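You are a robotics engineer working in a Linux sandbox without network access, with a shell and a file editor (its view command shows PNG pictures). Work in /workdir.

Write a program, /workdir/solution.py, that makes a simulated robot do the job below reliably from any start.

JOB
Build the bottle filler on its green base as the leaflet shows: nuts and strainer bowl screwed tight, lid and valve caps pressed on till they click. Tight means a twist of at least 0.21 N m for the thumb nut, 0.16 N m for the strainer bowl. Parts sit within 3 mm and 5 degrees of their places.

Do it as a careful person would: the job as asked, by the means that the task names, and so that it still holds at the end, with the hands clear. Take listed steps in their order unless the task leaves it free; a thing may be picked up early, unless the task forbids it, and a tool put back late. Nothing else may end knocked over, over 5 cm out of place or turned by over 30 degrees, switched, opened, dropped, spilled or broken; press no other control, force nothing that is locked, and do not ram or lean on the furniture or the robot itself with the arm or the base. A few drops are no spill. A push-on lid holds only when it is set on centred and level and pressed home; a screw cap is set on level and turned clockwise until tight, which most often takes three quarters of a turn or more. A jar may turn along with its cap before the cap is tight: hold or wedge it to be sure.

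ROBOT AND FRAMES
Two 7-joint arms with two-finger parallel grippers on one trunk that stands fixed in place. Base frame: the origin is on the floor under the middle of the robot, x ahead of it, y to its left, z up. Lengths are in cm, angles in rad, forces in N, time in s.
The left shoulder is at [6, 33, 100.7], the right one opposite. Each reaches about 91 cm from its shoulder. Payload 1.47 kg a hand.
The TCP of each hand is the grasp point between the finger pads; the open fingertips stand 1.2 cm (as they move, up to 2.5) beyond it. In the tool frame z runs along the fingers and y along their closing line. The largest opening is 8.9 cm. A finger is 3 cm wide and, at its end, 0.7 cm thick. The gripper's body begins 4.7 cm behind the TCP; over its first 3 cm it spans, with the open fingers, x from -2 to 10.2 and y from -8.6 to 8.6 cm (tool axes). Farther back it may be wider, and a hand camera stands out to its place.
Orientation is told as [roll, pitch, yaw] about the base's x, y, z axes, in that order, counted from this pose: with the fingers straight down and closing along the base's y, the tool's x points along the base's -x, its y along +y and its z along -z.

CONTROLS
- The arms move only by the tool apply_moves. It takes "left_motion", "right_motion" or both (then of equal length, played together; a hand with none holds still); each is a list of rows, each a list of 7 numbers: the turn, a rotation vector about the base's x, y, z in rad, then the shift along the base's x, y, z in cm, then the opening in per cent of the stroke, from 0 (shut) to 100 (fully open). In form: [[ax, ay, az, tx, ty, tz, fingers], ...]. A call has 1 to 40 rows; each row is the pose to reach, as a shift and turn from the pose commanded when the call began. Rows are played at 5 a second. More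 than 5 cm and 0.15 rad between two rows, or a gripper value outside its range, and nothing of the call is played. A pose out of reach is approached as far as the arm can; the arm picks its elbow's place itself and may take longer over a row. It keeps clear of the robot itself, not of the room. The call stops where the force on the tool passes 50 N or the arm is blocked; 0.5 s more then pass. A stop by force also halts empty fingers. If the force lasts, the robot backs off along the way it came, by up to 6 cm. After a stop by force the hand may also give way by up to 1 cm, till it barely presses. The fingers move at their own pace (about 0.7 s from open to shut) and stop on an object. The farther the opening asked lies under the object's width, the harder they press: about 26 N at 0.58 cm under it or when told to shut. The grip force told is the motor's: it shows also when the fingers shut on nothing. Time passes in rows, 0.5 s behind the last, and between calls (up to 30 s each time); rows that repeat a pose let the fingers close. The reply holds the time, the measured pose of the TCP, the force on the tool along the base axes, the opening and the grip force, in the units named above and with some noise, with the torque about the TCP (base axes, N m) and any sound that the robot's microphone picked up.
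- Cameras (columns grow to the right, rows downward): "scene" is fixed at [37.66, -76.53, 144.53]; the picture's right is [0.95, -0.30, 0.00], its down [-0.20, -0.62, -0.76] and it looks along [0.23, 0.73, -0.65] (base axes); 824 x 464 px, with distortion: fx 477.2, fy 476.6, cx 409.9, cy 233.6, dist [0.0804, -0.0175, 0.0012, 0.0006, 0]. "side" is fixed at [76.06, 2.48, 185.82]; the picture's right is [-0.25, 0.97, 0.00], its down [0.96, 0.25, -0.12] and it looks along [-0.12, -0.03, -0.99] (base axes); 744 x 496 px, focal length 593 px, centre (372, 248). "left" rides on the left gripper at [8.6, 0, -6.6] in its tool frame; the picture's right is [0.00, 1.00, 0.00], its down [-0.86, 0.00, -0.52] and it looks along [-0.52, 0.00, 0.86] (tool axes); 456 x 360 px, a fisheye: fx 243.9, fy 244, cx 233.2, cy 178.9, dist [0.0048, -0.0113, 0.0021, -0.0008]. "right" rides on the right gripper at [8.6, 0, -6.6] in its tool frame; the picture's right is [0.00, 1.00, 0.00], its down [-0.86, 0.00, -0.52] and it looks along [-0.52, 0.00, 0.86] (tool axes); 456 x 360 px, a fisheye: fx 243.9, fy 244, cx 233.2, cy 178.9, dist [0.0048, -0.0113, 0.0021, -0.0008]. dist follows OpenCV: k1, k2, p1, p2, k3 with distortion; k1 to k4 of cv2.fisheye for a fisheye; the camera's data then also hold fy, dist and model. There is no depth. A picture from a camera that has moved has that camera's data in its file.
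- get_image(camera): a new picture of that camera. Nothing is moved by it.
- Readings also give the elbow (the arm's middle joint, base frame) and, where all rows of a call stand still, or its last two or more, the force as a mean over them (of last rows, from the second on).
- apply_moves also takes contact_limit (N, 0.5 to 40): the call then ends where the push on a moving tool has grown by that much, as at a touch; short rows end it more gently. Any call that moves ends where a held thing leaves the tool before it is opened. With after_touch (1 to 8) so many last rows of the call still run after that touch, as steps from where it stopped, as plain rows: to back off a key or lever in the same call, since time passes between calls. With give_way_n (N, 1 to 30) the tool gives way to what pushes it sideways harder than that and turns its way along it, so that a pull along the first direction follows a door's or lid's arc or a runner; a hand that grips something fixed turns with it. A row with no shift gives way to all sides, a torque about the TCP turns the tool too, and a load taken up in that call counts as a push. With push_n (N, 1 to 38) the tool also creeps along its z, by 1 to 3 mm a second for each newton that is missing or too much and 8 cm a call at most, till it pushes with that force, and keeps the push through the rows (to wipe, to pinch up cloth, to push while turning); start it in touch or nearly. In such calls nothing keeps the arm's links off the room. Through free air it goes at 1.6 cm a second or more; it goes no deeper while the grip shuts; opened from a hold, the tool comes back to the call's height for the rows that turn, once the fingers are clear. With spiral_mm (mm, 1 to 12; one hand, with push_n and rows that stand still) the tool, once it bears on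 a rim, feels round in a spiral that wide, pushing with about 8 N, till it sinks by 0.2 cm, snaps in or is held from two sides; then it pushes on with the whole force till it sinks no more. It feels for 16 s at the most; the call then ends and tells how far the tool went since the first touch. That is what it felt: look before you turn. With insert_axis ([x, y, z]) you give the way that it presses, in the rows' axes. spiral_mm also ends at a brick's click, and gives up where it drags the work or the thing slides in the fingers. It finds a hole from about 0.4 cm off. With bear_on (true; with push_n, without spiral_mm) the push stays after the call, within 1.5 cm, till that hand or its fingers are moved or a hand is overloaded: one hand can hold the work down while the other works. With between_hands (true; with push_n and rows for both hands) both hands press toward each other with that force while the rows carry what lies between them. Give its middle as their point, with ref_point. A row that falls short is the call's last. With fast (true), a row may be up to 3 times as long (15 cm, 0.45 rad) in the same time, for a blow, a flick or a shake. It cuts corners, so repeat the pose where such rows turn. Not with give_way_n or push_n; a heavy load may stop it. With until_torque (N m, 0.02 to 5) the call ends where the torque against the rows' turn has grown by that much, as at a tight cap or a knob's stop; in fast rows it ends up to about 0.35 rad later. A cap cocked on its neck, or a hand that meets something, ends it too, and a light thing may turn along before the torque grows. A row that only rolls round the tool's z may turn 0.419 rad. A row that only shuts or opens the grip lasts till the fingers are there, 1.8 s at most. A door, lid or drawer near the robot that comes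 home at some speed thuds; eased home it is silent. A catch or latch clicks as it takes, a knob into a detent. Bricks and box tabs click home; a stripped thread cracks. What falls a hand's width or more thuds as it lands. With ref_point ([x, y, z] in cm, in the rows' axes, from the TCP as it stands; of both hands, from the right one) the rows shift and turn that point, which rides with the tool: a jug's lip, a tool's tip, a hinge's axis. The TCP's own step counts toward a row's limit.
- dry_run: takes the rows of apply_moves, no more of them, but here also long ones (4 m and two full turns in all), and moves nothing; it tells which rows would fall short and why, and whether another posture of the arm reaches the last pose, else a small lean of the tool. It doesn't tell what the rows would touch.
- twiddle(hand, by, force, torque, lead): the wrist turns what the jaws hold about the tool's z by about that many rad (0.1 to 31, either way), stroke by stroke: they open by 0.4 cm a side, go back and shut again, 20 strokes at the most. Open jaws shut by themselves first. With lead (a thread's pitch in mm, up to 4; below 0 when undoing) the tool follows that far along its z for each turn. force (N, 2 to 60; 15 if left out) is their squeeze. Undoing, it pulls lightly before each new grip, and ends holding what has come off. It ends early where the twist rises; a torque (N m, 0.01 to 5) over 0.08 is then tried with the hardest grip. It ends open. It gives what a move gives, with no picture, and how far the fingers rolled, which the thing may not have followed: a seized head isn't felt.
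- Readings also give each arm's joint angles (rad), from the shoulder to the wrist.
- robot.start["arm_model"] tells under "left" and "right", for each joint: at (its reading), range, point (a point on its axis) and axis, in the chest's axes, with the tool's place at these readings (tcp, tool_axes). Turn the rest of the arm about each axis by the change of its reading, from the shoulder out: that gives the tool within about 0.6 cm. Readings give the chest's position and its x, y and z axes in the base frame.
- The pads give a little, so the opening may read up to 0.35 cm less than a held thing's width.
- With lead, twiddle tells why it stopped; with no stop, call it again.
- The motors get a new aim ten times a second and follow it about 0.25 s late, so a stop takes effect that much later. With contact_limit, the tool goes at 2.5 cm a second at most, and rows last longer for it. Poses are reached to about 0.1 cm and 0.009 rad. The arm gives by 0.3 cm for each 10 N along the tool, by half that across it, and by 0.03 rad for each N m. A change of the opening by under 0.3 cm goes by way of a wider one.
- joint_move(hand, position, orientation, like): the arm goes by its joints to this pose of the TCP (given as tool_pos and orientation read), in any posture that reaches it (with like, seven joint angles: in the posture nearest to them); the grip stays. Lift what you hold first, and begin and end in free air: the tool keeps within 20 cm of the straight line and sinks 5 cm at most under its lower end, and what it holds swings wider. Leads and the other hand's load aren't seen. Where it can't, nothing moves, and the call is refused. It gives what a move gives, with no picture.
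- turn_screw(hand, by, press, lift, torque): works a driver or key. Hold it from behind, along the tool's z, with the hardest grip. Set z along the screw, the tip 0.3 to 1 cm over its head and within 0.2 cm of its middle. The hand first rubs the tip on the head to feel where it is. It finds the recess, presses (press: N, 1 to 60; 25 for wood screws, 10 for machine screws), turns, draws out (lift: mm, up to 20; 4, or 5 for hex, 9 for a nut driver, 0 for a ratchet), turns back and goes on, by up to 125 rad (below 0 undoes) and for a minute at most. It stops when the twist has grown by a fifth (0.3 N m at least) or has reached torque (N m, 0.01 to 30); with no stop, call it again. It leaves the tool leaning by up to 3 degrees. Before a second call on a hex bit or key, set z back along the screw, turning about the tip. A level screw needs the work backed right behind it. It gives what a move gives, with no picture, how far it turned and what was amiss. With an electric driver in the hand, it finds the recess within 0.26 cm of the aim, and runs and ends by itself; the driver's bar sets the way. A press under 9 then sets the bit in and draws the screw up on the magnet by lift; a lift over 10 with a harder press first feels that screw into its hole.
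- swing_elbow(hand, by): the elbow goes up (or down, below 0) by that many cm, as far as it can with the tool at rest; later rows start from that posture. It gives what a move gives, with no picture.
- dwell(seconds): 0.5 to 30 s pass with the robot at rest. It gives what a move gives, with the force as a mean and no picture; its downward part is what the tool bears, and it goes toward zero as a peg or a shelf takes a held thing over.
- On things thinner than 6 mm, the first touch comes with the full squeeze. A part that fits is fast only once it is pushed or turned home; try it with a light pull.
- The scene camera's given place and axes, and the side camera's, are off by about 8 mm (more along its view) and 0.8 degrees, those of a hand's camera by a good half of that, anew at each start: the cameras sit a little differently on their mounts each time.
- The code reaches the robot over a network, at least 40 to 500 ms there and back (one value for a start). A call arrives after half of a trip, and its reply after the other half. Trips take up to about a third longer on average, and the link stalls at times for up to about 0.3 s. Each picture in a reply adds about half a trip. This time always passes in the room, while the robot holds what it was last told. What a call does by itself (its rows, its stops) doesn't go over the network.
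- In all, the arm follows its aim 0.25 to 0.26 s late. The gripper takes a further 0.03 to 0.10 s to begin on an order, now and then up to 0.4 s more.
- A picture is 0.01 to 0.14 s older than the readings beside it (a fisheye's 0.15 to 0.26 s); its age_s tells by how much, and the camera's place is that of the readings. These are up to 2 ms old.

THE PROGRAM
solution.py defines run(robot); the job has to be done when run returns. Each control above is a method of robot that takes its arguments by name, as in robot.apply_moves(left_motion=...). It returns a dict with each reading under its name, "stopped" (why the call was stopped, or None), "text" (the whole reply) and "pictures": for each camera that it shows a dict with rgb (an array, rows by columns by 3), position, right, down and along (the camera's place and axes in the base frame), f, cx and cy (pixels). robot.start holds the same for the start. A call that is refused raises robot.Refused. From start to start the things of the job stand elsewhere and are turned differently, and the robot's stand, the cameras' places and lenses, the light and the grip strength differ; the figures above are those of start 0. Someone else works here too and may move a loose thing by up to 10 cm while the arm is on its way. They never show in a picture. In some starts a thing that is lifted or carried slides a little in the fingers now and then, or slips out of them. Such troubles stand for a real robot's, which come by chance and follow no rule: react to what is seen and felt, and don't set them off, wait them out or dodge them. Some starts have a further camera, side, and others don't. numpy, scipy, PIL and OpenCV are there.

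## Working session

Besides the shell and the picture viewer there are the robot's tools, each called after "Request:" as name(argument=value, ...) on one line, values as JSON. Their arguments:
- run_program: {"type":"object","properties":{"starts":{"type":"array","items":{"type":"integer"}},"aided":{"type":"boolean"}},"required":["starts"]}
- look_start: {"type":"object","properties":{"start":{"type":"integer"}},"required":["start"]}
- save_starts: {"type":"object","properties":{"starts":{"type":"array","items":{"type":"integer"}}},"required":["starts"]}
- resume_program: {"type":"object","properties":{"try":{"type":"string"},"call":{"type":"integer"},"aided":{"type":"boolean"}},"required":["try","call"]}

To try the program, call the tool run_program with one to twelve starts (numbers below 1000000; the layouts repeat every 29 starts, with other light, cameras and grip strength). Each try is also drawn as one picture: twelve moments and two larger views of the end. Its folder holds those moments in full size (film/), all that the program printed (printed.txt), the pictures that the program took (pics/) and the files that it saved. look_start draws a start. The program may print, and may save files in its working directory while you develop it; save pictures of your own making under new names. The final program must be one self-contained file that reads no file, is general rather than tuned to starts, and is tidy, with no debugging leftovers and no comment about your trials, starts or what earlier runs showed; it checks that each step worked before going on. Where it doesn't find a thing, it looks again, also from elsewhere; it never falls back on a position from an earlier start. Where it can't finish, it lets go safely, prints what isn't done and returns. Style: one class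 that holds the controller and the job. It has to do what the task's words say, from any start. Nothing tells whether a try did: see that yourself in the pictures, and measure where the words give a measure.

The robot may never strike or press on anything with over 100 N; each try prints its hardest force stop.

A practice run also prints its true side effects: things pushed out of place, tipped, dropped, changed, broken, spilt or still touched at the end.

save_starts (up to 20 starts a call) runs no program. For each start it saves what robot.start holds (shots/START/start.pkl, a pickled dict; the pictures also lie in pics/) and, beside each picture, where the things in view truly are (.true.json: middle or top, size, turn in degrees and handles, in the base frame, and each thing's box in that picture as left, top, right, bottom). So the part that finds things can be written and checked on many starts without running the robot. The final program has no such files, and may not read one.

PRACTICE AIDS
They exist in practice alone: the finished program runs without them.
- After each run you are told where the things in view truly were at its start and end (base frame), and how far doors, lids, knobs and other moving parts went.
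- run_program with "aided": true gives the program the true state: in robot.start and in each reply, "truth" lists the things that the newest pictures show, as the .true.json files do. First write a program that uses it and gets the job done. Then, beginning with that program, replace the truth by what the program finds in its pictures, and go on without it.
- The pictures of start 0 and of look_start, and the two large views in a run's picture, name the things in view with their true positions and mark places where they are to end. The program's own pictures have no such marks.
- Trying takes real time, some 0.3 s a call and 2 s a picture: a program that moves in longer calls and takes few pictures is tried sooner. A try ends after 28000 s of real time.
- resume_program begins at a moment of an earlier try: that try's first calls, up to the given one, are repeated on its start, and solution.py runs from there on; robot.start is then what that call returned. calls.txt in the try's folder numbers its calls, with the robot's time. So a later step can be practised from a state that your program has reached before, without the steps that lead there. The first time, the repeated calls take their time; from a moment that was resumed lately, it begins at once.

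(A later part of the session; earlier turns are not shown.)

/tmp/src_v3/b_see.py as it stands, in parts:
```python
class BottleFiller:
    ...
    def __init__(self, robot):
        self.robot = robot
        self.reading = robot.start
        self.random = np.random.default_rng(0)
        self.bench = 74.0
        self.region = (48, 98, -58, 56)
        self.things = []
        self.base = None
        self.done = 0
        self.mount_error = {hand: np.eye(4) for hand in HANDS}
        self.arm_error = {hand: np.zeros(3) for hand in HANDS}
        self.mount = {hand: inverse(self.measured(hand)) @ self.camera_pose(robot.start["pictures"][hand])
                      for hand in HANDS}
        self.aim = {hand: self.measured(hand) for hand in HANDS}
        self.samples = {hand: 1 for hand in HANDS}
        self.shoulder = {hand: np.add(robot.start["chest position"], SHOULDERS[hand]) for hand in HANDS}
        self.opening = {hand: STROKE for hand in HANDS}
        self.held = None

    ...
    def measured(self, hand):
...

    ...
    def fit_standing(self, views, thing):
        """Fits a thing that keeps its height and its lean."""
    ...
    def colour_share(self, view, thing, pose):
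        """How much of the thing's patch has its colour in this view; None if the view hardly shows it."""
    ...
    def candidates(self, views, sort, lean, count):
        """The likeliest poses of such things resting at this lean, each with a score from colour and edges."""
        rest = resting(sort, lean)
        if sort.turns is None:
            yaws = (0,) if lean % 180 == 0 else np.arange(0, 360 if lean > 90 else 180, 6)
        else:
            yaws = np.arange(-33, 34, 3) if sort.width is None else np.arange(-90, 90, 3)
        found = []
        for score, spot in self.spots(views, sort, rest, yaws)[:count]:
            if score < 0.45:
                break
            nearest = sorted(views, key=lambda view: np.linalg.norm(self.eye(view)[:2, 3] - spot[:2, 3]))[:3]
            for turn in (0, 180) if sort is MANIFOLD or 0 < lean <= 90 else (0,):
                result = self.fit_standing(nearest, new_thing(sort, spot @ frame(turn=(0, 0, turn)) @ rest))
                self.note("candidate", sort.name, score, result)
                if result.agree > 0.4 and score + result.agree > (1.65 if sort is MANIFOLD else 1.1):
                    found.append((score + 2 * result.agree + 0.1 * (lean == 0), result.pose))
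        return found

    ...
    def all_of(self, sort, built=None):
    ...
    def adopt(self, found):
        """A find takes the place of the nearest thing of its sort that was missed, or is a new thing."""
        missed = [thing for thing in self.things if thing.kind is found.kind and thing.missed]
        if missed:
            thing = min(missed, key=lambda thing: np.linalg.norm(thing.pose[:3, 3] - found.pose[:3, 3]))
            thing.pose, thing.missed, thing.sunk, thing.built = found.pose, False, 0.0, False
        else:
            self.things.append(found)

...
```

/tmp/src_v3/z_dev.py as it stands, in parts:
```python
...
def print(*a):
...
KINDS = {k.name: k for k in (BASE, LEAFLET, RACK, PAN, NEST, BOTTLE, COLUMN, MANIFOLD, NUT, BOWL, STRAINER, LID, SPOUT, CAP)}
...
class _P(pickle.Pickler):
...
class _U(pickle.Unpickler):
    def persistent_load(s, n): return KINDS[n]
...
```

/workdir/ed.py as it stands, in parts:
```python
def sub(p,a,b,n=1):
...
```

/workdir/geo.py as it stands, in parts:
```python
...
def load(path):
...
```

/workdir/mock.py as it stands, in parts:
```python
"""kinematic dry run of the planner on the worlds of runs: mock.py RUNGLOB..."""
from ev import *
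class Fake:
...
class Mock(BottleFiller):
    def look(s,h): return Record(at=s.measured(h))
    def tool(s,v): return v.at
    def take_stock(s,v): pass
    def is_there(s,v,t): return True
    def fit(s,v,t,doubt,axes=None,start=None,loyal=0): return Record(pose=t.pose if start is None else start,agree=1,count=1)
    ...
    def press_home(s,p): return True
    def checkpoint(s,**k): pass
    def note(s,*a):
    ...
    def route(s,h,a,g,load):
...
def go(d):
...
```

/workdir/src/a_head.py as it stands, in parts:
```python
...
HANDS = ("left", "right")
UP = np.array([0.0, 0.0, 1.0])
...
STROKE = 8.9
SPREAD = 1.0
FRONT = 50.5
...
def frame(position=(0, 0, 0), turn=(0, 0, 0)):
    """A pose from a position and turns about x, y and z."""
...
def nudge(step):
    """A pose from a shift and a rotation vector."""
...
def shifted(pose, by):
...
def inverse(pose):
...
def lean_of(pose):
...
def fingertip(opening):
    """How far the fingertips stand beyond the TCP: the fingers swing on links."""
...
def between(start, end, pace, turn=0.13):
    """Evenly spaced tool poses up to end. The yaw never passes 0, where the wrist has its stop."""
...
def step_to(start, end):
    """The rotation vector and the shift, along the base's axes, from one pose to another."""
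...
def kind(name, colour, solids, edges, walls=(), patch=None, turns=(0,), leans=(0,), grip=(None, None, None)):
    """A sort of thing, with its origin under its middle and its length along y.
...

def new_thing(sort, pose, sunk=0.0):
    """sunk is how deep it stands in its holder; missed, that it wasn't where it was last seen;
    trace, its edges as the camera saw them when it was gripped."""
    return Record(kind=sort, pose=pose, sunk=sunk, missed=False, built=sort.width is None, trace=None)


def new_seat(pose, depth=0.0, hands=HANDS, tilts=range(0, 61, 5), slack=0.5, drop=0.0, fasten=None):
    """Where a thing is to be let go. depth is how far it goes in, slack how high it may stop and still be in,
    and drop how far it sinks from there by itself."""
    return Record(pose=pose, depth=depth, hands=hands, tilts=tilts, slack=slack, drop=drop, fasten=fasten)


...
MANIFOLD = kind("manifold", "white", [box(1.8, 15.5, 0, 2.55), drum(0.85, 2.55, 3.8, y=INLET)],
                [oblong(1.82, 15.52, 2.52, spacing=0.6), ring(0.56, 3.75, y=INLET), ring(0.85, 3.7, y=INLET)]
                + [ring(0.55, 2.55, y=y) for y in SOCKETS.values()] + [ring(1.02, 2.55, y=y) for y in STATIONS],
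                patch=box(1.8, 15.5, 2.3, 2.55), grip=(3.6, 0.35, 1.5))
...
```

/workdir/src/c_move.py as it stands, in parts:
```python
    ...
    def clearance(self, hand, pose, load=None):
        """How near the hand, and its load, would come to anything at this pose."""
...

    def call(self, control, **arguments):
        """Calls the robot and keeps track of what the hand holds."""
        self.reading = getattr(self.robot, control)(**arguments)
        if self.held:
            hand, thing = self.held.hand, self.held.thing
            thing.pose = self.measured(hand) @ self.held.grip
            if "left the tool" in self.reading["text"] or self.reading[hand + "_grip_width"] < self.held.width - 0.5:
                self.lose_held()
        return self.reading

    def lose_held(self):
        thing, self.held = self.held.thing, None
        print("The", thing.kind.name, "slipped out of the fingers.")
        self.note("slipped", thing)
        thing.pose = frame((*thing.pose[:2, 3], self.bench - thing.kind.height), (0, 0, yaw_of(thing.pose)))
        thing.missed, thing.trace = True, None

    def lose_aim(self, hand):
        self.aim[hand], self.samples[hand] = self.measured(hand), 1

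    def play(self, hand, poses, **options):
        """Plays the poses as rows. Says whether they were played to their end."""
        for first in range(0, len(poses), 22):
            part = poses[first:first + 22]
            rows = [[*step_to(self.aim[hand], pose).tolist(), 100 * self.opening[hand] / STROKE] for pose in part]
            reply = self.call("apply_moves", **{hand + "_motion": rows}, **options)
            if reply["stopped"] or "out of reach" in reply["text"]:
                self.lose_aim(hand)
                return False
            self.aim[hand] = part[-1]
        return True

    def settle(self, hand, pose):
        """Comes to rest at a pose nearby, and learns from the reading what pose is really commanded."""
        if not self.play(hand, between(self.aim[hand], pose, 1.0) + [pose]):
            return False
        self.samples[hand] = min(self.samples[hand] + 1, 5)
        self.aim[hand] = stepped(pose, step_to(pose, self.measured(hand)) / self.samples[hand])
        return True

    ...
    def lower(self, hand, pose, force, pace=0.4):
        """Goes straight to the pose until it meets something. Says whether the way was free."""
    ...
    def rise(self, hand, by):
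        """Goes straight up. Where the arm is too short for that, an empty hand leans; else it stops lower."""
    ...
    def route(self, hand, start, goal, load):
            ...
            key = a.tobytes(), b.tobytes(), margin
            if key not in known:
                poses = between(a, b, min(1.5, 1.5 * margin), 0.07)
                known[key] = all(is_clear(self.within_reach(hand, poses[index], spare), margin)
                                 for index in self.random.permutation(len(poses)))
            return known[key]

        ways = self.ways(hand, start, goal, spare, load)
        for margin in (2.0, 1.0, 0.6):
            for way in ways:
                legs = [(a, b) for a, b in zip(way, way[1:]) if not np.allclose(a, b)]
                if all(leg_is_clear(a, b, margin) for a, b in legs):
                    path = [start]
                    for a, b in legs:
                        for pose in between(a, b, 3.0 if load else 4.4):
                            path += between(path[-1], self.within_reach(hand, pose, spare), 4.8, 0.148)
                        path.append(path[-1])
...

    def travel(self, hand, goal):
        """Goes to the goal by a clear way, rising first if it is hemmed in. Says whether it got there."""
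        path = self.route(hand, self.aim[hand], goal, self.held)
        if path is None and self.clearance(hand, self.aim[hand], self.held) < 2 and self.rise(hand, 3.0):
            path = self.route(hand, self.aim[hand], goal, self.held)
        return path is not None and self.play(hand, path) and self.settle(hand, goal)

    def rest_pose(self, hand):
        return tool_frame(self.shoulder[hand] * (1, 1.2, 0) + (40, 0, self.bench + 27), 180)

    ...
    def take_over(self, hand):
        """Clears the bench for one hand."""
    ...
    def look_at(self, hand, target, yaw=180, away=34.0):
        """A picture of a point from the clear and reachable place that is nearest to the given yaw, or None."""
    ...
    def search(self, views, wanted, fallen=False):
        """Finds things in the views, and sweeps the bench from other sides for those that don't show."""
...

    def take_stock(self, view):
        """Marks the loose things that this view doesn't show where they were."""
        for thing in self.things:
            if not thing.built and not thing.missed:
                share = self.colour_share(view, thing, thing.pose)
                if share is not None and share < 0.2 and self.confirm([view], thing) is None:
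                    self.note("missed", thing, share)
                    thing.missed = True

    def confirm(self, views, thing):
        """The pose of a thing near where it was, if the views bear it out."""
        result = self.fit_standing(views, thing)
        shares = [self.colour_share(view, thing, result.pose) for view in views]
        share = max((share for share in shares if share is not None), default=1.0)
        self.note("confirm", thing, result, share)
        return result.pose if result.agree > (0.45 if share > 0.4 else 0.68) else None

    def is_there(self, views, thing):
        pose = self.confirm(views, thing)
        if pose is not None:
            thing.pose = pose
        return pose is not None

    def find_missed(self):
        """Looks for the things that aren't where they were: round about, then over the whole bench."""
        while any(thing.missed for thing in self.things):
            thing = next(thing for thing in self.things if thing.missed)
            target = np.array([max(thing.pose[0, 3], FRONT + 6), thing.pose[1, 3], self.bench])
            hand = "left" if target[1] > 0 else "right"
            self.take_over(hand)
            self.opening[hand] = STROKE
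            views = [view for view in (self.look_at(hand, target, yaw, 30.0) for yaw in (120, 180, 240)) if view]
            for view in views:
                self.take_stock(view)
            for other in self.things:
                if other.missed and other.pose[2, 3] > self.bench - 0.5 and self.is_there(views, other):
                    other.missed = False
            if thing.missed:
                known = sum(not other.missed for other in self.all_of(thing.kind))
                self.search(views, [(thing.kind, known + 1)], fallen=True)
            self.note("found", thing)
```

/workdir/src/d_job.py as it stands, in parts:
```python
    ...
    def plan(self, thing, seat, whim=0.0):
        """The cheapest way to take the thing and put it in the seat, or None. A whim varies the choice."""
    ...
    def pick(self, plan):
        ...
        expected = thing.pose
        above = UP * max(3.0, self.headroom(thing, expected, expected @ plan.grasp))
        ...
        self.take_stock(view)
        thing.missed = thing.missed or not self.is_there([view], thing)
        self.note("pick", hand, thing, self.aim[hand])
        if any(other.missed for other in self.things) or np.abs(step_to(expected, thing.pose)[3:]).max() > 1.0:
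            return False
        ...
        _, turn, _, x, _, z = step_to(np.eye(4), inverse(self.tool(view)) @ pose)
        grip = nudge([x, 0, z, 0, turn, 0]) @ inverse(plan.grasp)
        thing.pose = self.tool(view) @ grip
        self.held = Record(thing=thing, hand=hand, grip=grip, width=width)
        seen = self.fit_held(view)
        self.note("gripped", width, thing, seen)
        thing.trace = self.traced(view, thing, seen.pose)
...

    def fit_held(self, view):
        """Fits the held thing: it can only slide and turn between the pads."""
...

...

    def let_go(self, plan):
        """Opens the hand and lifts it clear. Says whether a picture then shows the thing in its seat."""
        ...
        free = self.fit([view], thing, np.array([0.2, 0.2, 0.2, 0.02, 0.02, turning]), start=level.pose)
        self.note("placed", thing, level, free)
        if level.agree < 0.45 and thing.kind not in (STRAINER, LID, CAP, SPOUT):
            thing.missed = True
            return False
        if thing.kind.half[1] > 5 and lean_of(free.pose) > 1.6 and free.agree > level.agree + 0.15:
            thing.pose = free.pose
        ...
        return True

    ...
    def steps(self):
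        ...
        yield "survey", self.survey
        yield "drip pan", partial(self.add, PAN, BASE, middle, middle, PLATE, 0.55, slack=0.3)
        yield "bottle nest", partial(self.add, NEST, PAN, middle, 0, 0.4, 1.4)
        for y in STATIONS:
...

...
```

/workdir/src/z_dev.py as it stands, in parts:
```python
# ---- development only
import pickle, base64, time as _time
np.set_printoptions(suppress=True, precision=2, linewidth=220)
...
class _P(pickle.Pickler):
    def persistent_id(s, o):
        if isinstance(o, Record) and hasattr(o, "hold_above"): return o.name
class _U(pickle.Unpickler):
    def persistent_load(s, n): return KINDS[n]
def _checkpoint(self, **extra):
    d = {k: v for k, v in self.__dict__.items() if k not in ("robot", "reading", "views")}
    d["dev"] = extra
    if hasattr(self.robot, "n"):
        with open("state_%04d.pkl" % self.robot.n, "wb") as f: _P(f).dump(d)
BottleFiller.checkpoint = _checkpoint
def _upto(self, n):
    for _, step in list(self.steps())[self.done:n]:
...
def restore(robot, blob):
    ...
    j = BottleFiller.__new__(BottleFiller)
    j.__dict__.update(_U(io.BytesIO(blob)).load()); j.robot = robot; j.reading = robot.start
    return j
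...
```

View /workdir/v/a.png

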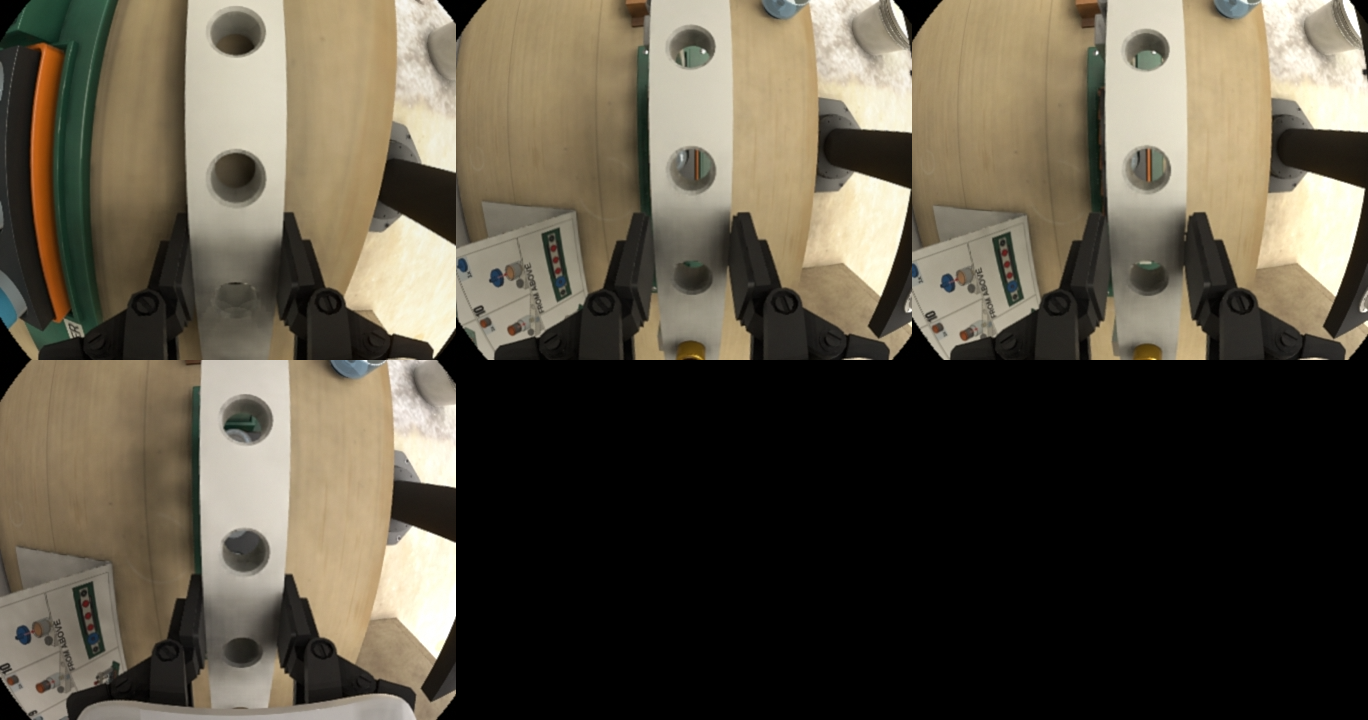

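```bash
cd /workdir; export OMP_NUM_THREADS=1 OPENBLAS_NUM_THREADS=1; python3 - <<'E'
from ed import *
between('a_head.py','def new_thing','def new_seat','''def new_thing(sort, pose, sunk=0.0):
    """sunk is how deep it stands in its holder; trace, its edges as the camera saw them when it was gripped;
    missed, once it isn't where it was last seen, says near what point and in which seats to look for it."""
    return Record(kind=sort, pose=pose, sunk=sunk, missed=None, built=sort.width is None, trace=None)


''')
between('a_head.py','def new_seat','SOCKETS','''def new_seat(pose, depth=0.0, hands=HANDS, tilts=range(0, 61, 5), slack=0.5, drop=0.0, tray=False, fasten=None):
    """Where a thing is to be let go. depth is how far it goes in, slack how high it may stop and still be in,
    and drop how far it sinks from there by itself. In a tray, one end may catch on the rim."""
    return Record(pose=pose, depth=depth, hands=hands, tilts=tilts, slack=slack, drop=drop, tray=tray, fasten=fasten)


''')
sub('b_see.py','found.pose, False, 0.0, False','found.pose, None, 0.0, False')
sub('b_see.py','key=lambda thing: np.linalg.norm(thing.pose[:3, 3] - found.pose[:3, 3]))','key=lambda thing: np.linalg.norm(thing.missed.near - found.pose[:2, 3]))')
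sub('b_see.py','(1.65 if sort is MANIFOLD else 1.1)','(1.65 if sort.colour in ("white", "steel") else 1.1)')
sub('b_see.py','(48, 98, -58, 56)','(48, 92, -58, 56)')
between('c_move.py','    def lose_held','    def lose_aim','''    def lose_held(self):
        held, self.held = self.held, None
        print("The", held.thing.kind.name, "slipped out of the fingers.")
        self.note("slipped", held.thing)
        held.thing.missed = Record(near=held.thing.pose[:2, 3], seats=[held.origin, held.seat])
        held.thing.pose, held.thing.trace = held.origin.pose, None
        self.lose_aim(held.hand)
        self.grip(held.hand, held.width + SPREAD)
        self.rise(held.hand, 4.0)

    @staticmethod
    def miss(thing):
        thing.missed = Record(near=thing.pose[:2, 3], seats=[new_seat(thing.pose, thing.sunk)])

''')
between('c_move.py','    def play','    def settle','''    def play(self, hand, poses, **options):
        """Plays the poses as rows. Says whether they were played to their end with nothing lost."""
        for first in range(0, len(poses), 22):
            part, held = poses[first:first + 22], self.held
            rows = [[*step_to(self.aim[hand], pose).tolist(), 100 * self.opening[hand] / STROKE] for pose in part]
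            reply = self.call("apply_moves", **{hand + "_motion": rows}, **options)
            if reply["stopped"] or "out of reach" in reply["text"] or held is not self.held:
                self.lose_aim(hand)
                return False
            self.aim[hand] = part[-1]
        return True

''')
between('c_move.py','    def call','    def lose_held','''    def call(self, control, **arguments):
        """Calls the robot and keeps track of what the hand holds."""
        reply = self.reading = getattr(self.robot, control)(**arguments)
        if self.held:
            hand, thing = self.held.hand, self.held.thing
            thing.pose = self.measured(hand) @ self.held.grip
            if "left the tool" in reply["text"] or reply[hand + "_grip_width"] < self.held.width - 0.5:
                self.lose_held()
        return reply

''')
sub('c_move.py','for margin in (2.0, 1.0, 0.6):','for margin in (3.0, 2.0, 1.0, 0.6)[load is None:]:')
between('c_move.py','    def travel','    def rest_pose','''    def travel(self, hand, goal):
        """Takes the empty hand to the goal, rising first if it is hemmed in. Says whether it got there."""
        path = self.route(hand, self.aim[hand], goal, None)
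        if path is None and self.clearance(hand, self.aim[hand]) < 2 and self.rise(hand, 3.0):
            path = self.route(hand, self.aim[hand], goal, None)
        return path is not None and self.play(hand, path) and self.settle(hand, goal)

''')
between('c_move.py','    def take_stock',None,'''    def take_stock(self, view):
        """Marks the loose things that this view doesn't show where they were."""
        for thing in self.things:
            if not thing.built and not thing.missed:
                share = self.colour_share(view, thing, thing.pose)
                if share is not None and share < 0.2 and self.confirm([view], thing) is None:
                    self.note("missed", thing, share)
                    self.miss(thing)

    def confirm(self, views, thing, needed=0.45):
        """The pose of a thing near where it is thought to be, if the views bear it out."""
        result = self.fit_standing(views, thing)
        shares = [self.colour_share(view, thing, result.pose) for view in views]
        share = max((share for share in shares if share is not None), default=1.0)
        self.note("confirm", thing, result, share)
        return result.pose if result.agree > (needed if share > 0.4 else 0.68) else None

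    def try_seats(self, views, thing):
        """Looks whether a missed thing stands in one of the seats where it may be."""
        for seat in thing.missed.seats:
            pose = self.confirm(views, new_thing(thing.kind, shifted(seat.pose, -seat.drop * UP)), 0.6)
            if pose is not None:
                thing.pose, thing.sunk, thing.missed = pose, seat.depth + seat.drop, None
                return

    def find_missed(self):
        """Looks for the things that aren't where they were: round about, then over the whole bench."""
        while any(thing.missed for thing in self.things):
            thing = next(thing for thing in self.things if thing.missed)
            x, y = thing.missed.near
            hand = "left" if y > 0 else "right"
            self.take_over(hand)
            self.opening[hand] = STROKE
            target = np.array([max(x, FRONT + 6), y, self.bench + 2])
            views = [view for view in (self.look_at(hand, target, yaw, 30.0) for yaw in (120, 180, 240)) if view]
            for view in views:
                self.take_stock(view)
            for other in self.things:
                if other.missed:
                    self.try_seats(views, other)
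            if thing.missed:
                known = sum(not other.missed for other in self.all_of(thing.kind))
                self.search(views, [(thing.kind, known + 1)], fallen=True)
            self.note("found", thing)
''')
sub('d_job.py','''        thing.missed = thing.missed or not self.is_there([view], thing)
        self.note("pick", hand, thing, self.aim[hand])
''','''        pose = None if thing.missed else self.confirm([view], thing)
        if pose is None:
            self.miss(thing)
            return False
        thing.pose = pose
        self.note("pick", hand, thing)
''')
sub('d_job.py','''        grip = nudge([x, 0, z, 0, turn, 0]) @ inverse(plan.grasp)
        thing.pose = self.tool(view) @ grip
        self.held = Record(thing=thing, hand=hand, grip=grip, width=width)
''','''        grip = nudge([x, 0, z, 0, turn, 0]) @ inverse(plan.grasp)
        self.held = Record(thing=thing, hand=hand, grip=grip, width=width, seat=plan.seat,
                           origin=new_seat(thing.pose, thing.sunk))
        thing.pose = self.tool(view) @ grip
''')
between('d_job.py','    def fit_held','    def let_go','''    def fit_held(self, view, slide=0.0):
        """Fits the held thing, which can only slide and turn between the pads, near this much lower down."""
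        thing, tool = self.held.thing, self.tool(view)
        axes = tool @ frame((0, 0, fingertip(thing.kind.width) - 0.7))
        doubt = np.array([0.35, 0.02, 0.3, 0, 0.12, 0] if slide else [0.2, 0.02, 0.25, 0, 0.04, 0])
        return self.fit([view], thing, doubt, axes, shifted(tool @ self.held.grip, -slide * UP), loyal=0.08)

    def check_grip(self):
        """Measures how the thing sits in the fingers now. Says whether that is as before."""
        held = self.held
        view = self.look(held.hand)
        result = self.fit_held(view)
        if result.agree < 0.68:
            slid = max((self.fit_held(view, slide) for slide in np.arange(0.01, 3.2, 0.4)), key=lambda fit: fit.agree)
            result = slid if slid.agree > result.agree + 0.08 else result
        grip = inverse(self.tool(view)) @ result.pose
        change = step_to(held.grip, grip)
        self.note("held", held.thing, self.reading[held.hand + "_grip_width"], change * (57, 57, 57, 1, 1, 1), result.agree)
        if result.agree < 0.4 or (np.linalg.norm(change[3:]) < 0.2 and np.linalg.norm(change[:3]) < 0.04):
            return True
        held.grip, held.thing.pose = grip, result.pose
        return False

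    def carry(self, hand, pose):
        """Carries the held thing to a pose. It may slide on the way, so the grip is checked before each
        narrow stretch, and those are gone by feel. Says whether it got there."""
        path = None
        for _ in range(9):
            if not self.check_grip() or path is None:
                path = self.route(hand, self.aim[hand], pose @ inverse(self.held.grip), self.held)
            done = False
            if path:
                near = np.array([self.clearance(hand, step, self.held) < 2.5 for step in [self.aim[hand]] + path])
                narrow = near[:-1] | near[1:]
                head = np.append(narrow, False).argmin()
                tail = head + np.append(narrow[head:], True).argmax()
                done = self.play(hand, path[:head], contact_limit=6) and self.play(hand, path[head:tail])
                path = path[tail:]
            if done and not path:
                return True
            if not done:
                path = None
                if not self.held or not self.rise(hand, 1.5):
                    break
        return False

    def misfit(self, seat):
        """How high the held thing stands over its seat, and, if one end is caught, the way to the low end."""
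        self.check_grip()
        pose = self.held.thing.pose
        caught = seat.tray and lean_of(pose) > 1.5
        return pose[2, 3] - seat.pose[2, 3], pose[:3, 2] * (1, 1, 0) / np.linalg.norm(pose[:2, 2]) if caught else None

    def put(self, plan):
        """Carries the held thing to its seat and sets it in, feeling for the way if it meets a rim."""
        hand, seat, thing = plan.hand, plan.seat, plan.thing
        goal, self.held.seat = seat.pose @ plan.turn, seat

        def tool_at(height):
            return shifted(goal, UP * height) @ inverse(self.held.grip)

        if not (self.carry(hand, shifted(goal, UP * (seat.depth + 0.8))) and self.settle(hand, self.aim[hand])):
            return False
        for _ in range(4):
            self.check_grip()
            if not self.settle(hand, tool_at(seat.depth + 0.5)):
                return False
            self.lower(hand, tool_at(-0.6), 5, 0.2)
            if not self.held:
                return False
            self.note("down", thing, step_to(goal, thing.pose) * (57, 57, 57, 1, 1, 1), self.reading[hand + "_wrist_force"])
            height, low_end = self.misfit(seat)
            if height > seat.slack and low_end is None:
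                self.play(hand, [self.aim[hand]] * 2, push_n=8, spiral_mm=5, insert_axis=[0, 0, -1])
                self.lose_aim(hand)
                if not self.held:
                    return False
                self.note("felt", thing, step_to(goal, thing.pose) * (57, 57, 57, 1, 1, 1), self.reading[hand + "_wrist_force"])
                height, low_end = self.misfit(seat)
            if height <= seat.slack and low_end is None:
                return True
            if low_end is not None:
                goal = shifted(goal, 0.15 * low_end)
            if not self.rise(hand, seat.depth + 0.8 - height):
                return False
        return False

''')
sub('d_job.py','''            thing.missed = True
            return False
        if thing.kind.half[1] > 5 and lean_of''','''            self.miss(thing)
            return False
        if seat.tray and lean_of''')
sub('d_job.py','self.note("placed", thing, level, free)','self.note("placed", thing, level, free, seat.pose)')
sub('d_job.py','0.55, slack=0.3)','0.55, slack=0.3, tray=True)')
sub('d_job.py','middle, 0, 0.4, 1.4)','middle, 0, 0.4, 1.4, tray=True)')
sub('z_dev.py','''        if isinstance(o, Record) and hasattr(o, "hold_above"): return o.name
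''','''        if isinstance(o, Record) and hasattr(o, "hold_above"): return o.name
        if isinstance(o, BottleFiller): return "self"
        if type(o).__name__ == "method": return "method " + o.__name__
''')
sub('z_dev.py','''    def persistent_load(s, n): return KINDS[n]''','''    def persistent_load(s, n): return getattr(s.j, n[7:]) if n.startswith("method ") else KINDS[n]''')
sub('z_dev.py','''    j.__dict__.update(_U(io.BytesIO(blob)).load());''','''    u = _U(io.BytesIO(blob)); u.j = j; j.__dict__.update(u.load());''')
sub('z_dev.py','''    if hasattr(self.robot, "n"):
        with open("state_%04d.pkl" % self.robot.n, "wb") as f: _P(f).dump(d)''','''    if hasattr(self.robot, "n"):
        try:
            with open("state_%04d.pkl" % self.robot.n, "wb") as f: _P(f).dump(d)
        except Exception as e: print("Trace checkpoint", e)''')
sub('z_dev.py','import pickle, base64, time as _time','import pickle, base64, time as _time, warnings; warnings.simplefilter("ignore")')
E
sed -i 's/def is_there(s,v,t): return True/def confirm(s,v,t,needed=0): return t.pose/; s/    def checkpoint(s,\*\*k): pass/    def checkpoint(s,**k):\n        b=io.BytesIO(); dev._P(b).dump(k); restore(Record(start=0),b.getvalue())/; s/^from ev import \*/from ev import *\nimport dev/' mock.py; python3 mock.py 016_start13 016_start14 | grep -v -E 'drip'
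```

```text
START /016_start13
  29 left bottle nest [65. 32.] take [81. 15.] put [90. 15.] cost 9.5 -> [69. -2. 75.] cpu 0.7 len 38 maxz 7 minx 65 gap 3.2
  57 left bottle [78. 41.] take [170.  15.] put [140.  15.] cost 8.3 -> [69. -8. 76.] cpu 3.9 len 62 maxz 7 minx 67 gap 3.1
  91 left bottle [74. 26.] take [160.  10.] put [120.  10.] cost 7.6 -> [69. -2. 76.] cpu 2.7 len 32 maxz 7 minx 69 gap 3.3
 121 left bottle [81. 24.] take [170.  15.] put [110.  15.] cost 8.0 -> [69.  3. 76.] cpu 1.4 len 27 maxz 7 minx 69 gap 3.3
 152 left thumb nut [79. 11.] take [170.  15.] put [170.  15.] cost 11.3 -> [66. 25. 74.] cpu 2.2 len 27 maxz 7 minx 66 gap 4.1
 178 right thumb nut [83. -3.] take [200.  35.] put [190.  35.] cost 15.7 -> [ 66. -50.  74.] cpu 3.8 len 83 maxz 22 minx 66 gap 5.8
 214 right column [ 73. -28.] take [270.  35.] put [180.  35.] cost 10.5 -> [69. 15. 75.] cpu 2.4 len 53 maxz 8 minx 63 gap 1.1
 250 right column [ 73. -22.] take [180.   5.] put [180.   5.] cost 5.1 -> [ 69. -12.  75.] cpu 0.3 len 11 maxz 8 minx 69 gap 0.8
 282 left manifold [58.  1.] take [87. 20.] put [90. 20.] cost 9.5 -> [69.  1. 88.] cpu 0.9 len 22 maxz 19 minx 59 gap 1.5
 318 left thumb nut [66. 25.] take [180.   0.] put [180.   0.] cost 10.6 -> [69. 15. 91.] cpu 1.3 len 28 maxz 19 minx 66 gap 1.8
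 350 right thumb nut [ 66. -50.] take [180.   0.] put [180.   0.] cost 10.7 -> [ 69. -12.  91.] cpu 1.6 len 43 maxz 22 minx 66 gap 3.0
 384 right strainer bowl [ 59. -24.] take [180.   0.] put [150.   0.] cost 6.6 -> [ 56. -12.  74.] cpu 3.5 len 13 maxz 4 minx 56 gap 2.6
 408 left strainer bowl [ 56. -12.] take [140.   0.] put [130.   0.] cost 11.1 -> [69.  9. 91.] cpu 1.3 len 37 maxz 19 minx 57 gap 1.7
 444 right strainer [ 59. -33.] take [180.  25.] put [210.  25.] cost 10.4 -> [69.  9. 92.] cpu 4.0 len 61 maxz 25 minx 59 gap 3.1
 479 right lid [ 56. -44.] take [190.  25.] put [200.  25.] cost 10.3 -> [69.  9. 95.] cpu 3.8 len 72 maxz 25 minx 56 gap 3.0
 511 right spout [ 73. -33.] take [260.  25.] put [260.  25.] cost 13.2 -> [69.  3. 85.] cpu 8.1 len 48 maxz 23 minx 68 gap 3.7
 547 right spout [ 73. -37.] take [250.  15.] put [240.  15.] cost 9.5 -> [69. -2. 85.] cpu 5.6 len 48 maxz 23 minx 68 gap 18.5
 583 right spout [ 73. -42.] take [200.  10.] put [250.  10.] cost 9.3 -> [69. -8. 85.] cpu 3.4 len 47 maxz 23 minx 68 gap 18.5
 619 right valve cap [ 66. -26.] take [220.  25.] put [270.  25.] cost 12.8 -> [69.  3. 92.] cpu 9.8 len 44 maxz 22 minx 66 gap 3.3
 647 right valve cap [ 65. -32.] take [210.  10.] put [240.  10.] cost 9.4 -> [69. -2. 92.] cpu 6.6 len 45 maxz 22 minx 65 gap 3.4
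 677 right valve cap [ 66. -40.] take [190.  10.] put [260.  10.] cost 9.1 -> [69. -8. 92.] cpu 4.7 len 47 maxz 22 minx 66 gap 3.5

START /016_start14
  29 left bottle nest [66. 35.] take [91. 15.] put [90. 15.] cost 9.8 -> [69. -2. 75.] cpu 1.3 len 61 maxz 14 minx 66 gap 9.5
  60 left bottle [75. 38.] take [170.  15.] put [140.  15.] cost 8.3 -> [69. -8. 76.] cpu 4.6 len 59 maxz 11 minx 69 gap 3.2
  93 left bottle [78. 25.] take [160.  10.] put [120.  10.] cost 7.6 -> [69. -2. 76.] cpu 3.2 len 32 maxz 8 minx 69 gap 3.3
 124 left bottle [66. 24.] take [150.   5.] put [120.   5.] cost 7.2 -> [69.  3. 76.] cpu 2.0 len 27 maxz 8 minx 66 gap 3.3
 153 left thumb nut [80.  9.] take [170.  20.] put [170.  20.] cost 12.1 -> [66. 26. 74.] cpu 2.2 len 29 maxz 7 minx 66 gap 4.3
 180 right thumb nut [83. -1.] take [200.  30.] put [200.  30.] cost 16.2 -> [ 56. -40.  74.] cpu 3.3 len 71 maxz 16 minx 56 gap 3.2
 214 right column [ 73. -28.] take [270.  35.] put [180.  35.] cost 10.5 -> [69. 15. 75.] cpu 2.9 len 56 maxz 11 minx 63 gap 1.6
 251 right column [ 73. -22.] take [180.   5.] put [180.   5.] cost 5.1 -> [ 69. -12.  75.] cpu 0.4 len 11 maxz 8 minx 69 gap 0.8
 282 left manifold [58.  4.] take [83. 20.] put [90. 20.] cost 9.5 -> [69.  1. 88.] cpu 1.6 len 28 maxz 20 minx 58 gap 1.5
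 319 left thumb nut [66. 26.] take [180.   0.] put [180.   0.] cost 10.6 -> [69. 15. 91.] cpu 1.4 len 28 maxz 20 minx 66 gap 1.8
 351 right thumb nut [ 56. -40.] take [180.   0.] put [180.   0.] cost 10.7 -> [ 69. -12.  91.] cpu 1.7 len 41 maxz 20 minx 56 gap 1.8
 384 right strainer bowl [ 55. -23.] take [210.   5.] put [220.   5.] cost 6.7 -> [56. -7. 74.] cpu 4.0 len 26 maxz 10 minx 55 gap 3.6
 410 left strainer bowl [56. -7.] take [130.   0.] put [130.   0.] cost 11.5 -> [69.  9. 91.] cpu 1.7 len 33 maxz 20 minx 56 gap 1.7
 446 right strainer [ 54. -31.] take [180.  25.] put [210.  25.] cost 10.4 -> [69.  9. 92.] cpu 3.3 len 52 maxz 29 minx 55 gap 3.1
 479 right lid [ 64. -45.] take [190.  25.] put [200.  25.] cost 10.3 -> [69.  9. 95.] cpu 4.3 len 71 maxz 26 minx 64 gap 3.1
 512 right spout [ 73. -33.] take [260.  25.] put [260.  25.] cost 13.2 -> [69.  3. 85.] cpu 8.2 len 48 maxz 24 minx 68 gap 3.7
 548 right spout [ 73. -37.] take [250.  15.] put [240.  15.] cost 9.5 -> [69. -2. 85.] cpu 5.9 len 48 maxz 24 minx 68 gap 18.5
 583 right spout [ 73. -42.] take [210.  10.] put [250.  10.] cost 9.3 -> [69. -8. 85.] cpu 3.6 len 47 maxz 24 minx 68 gap 18.5
 619 left valve cap [ 57. -16.] take [140.  15.] put [90. 15.] cost 11.7 -> [69.  3. 92.] cpu 13.7 len 41 maxz 23 minx 57 gap 3.2
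 652 right valve cap [ 62. -27.] take [240.  10.] put [240.  10.] cost 9.4 -> [69. -2. 92.] cpu 9.4 len 41 maxz 23 minx 62 gap 3.4
 686 right valve cap [ 65. -34.] take [210.  10.] put [260.  10.] cost 9.1 -> [69. -8. 92.] cpu 5.0 len 41 maxz 23 minx 65 gap 3.6
```

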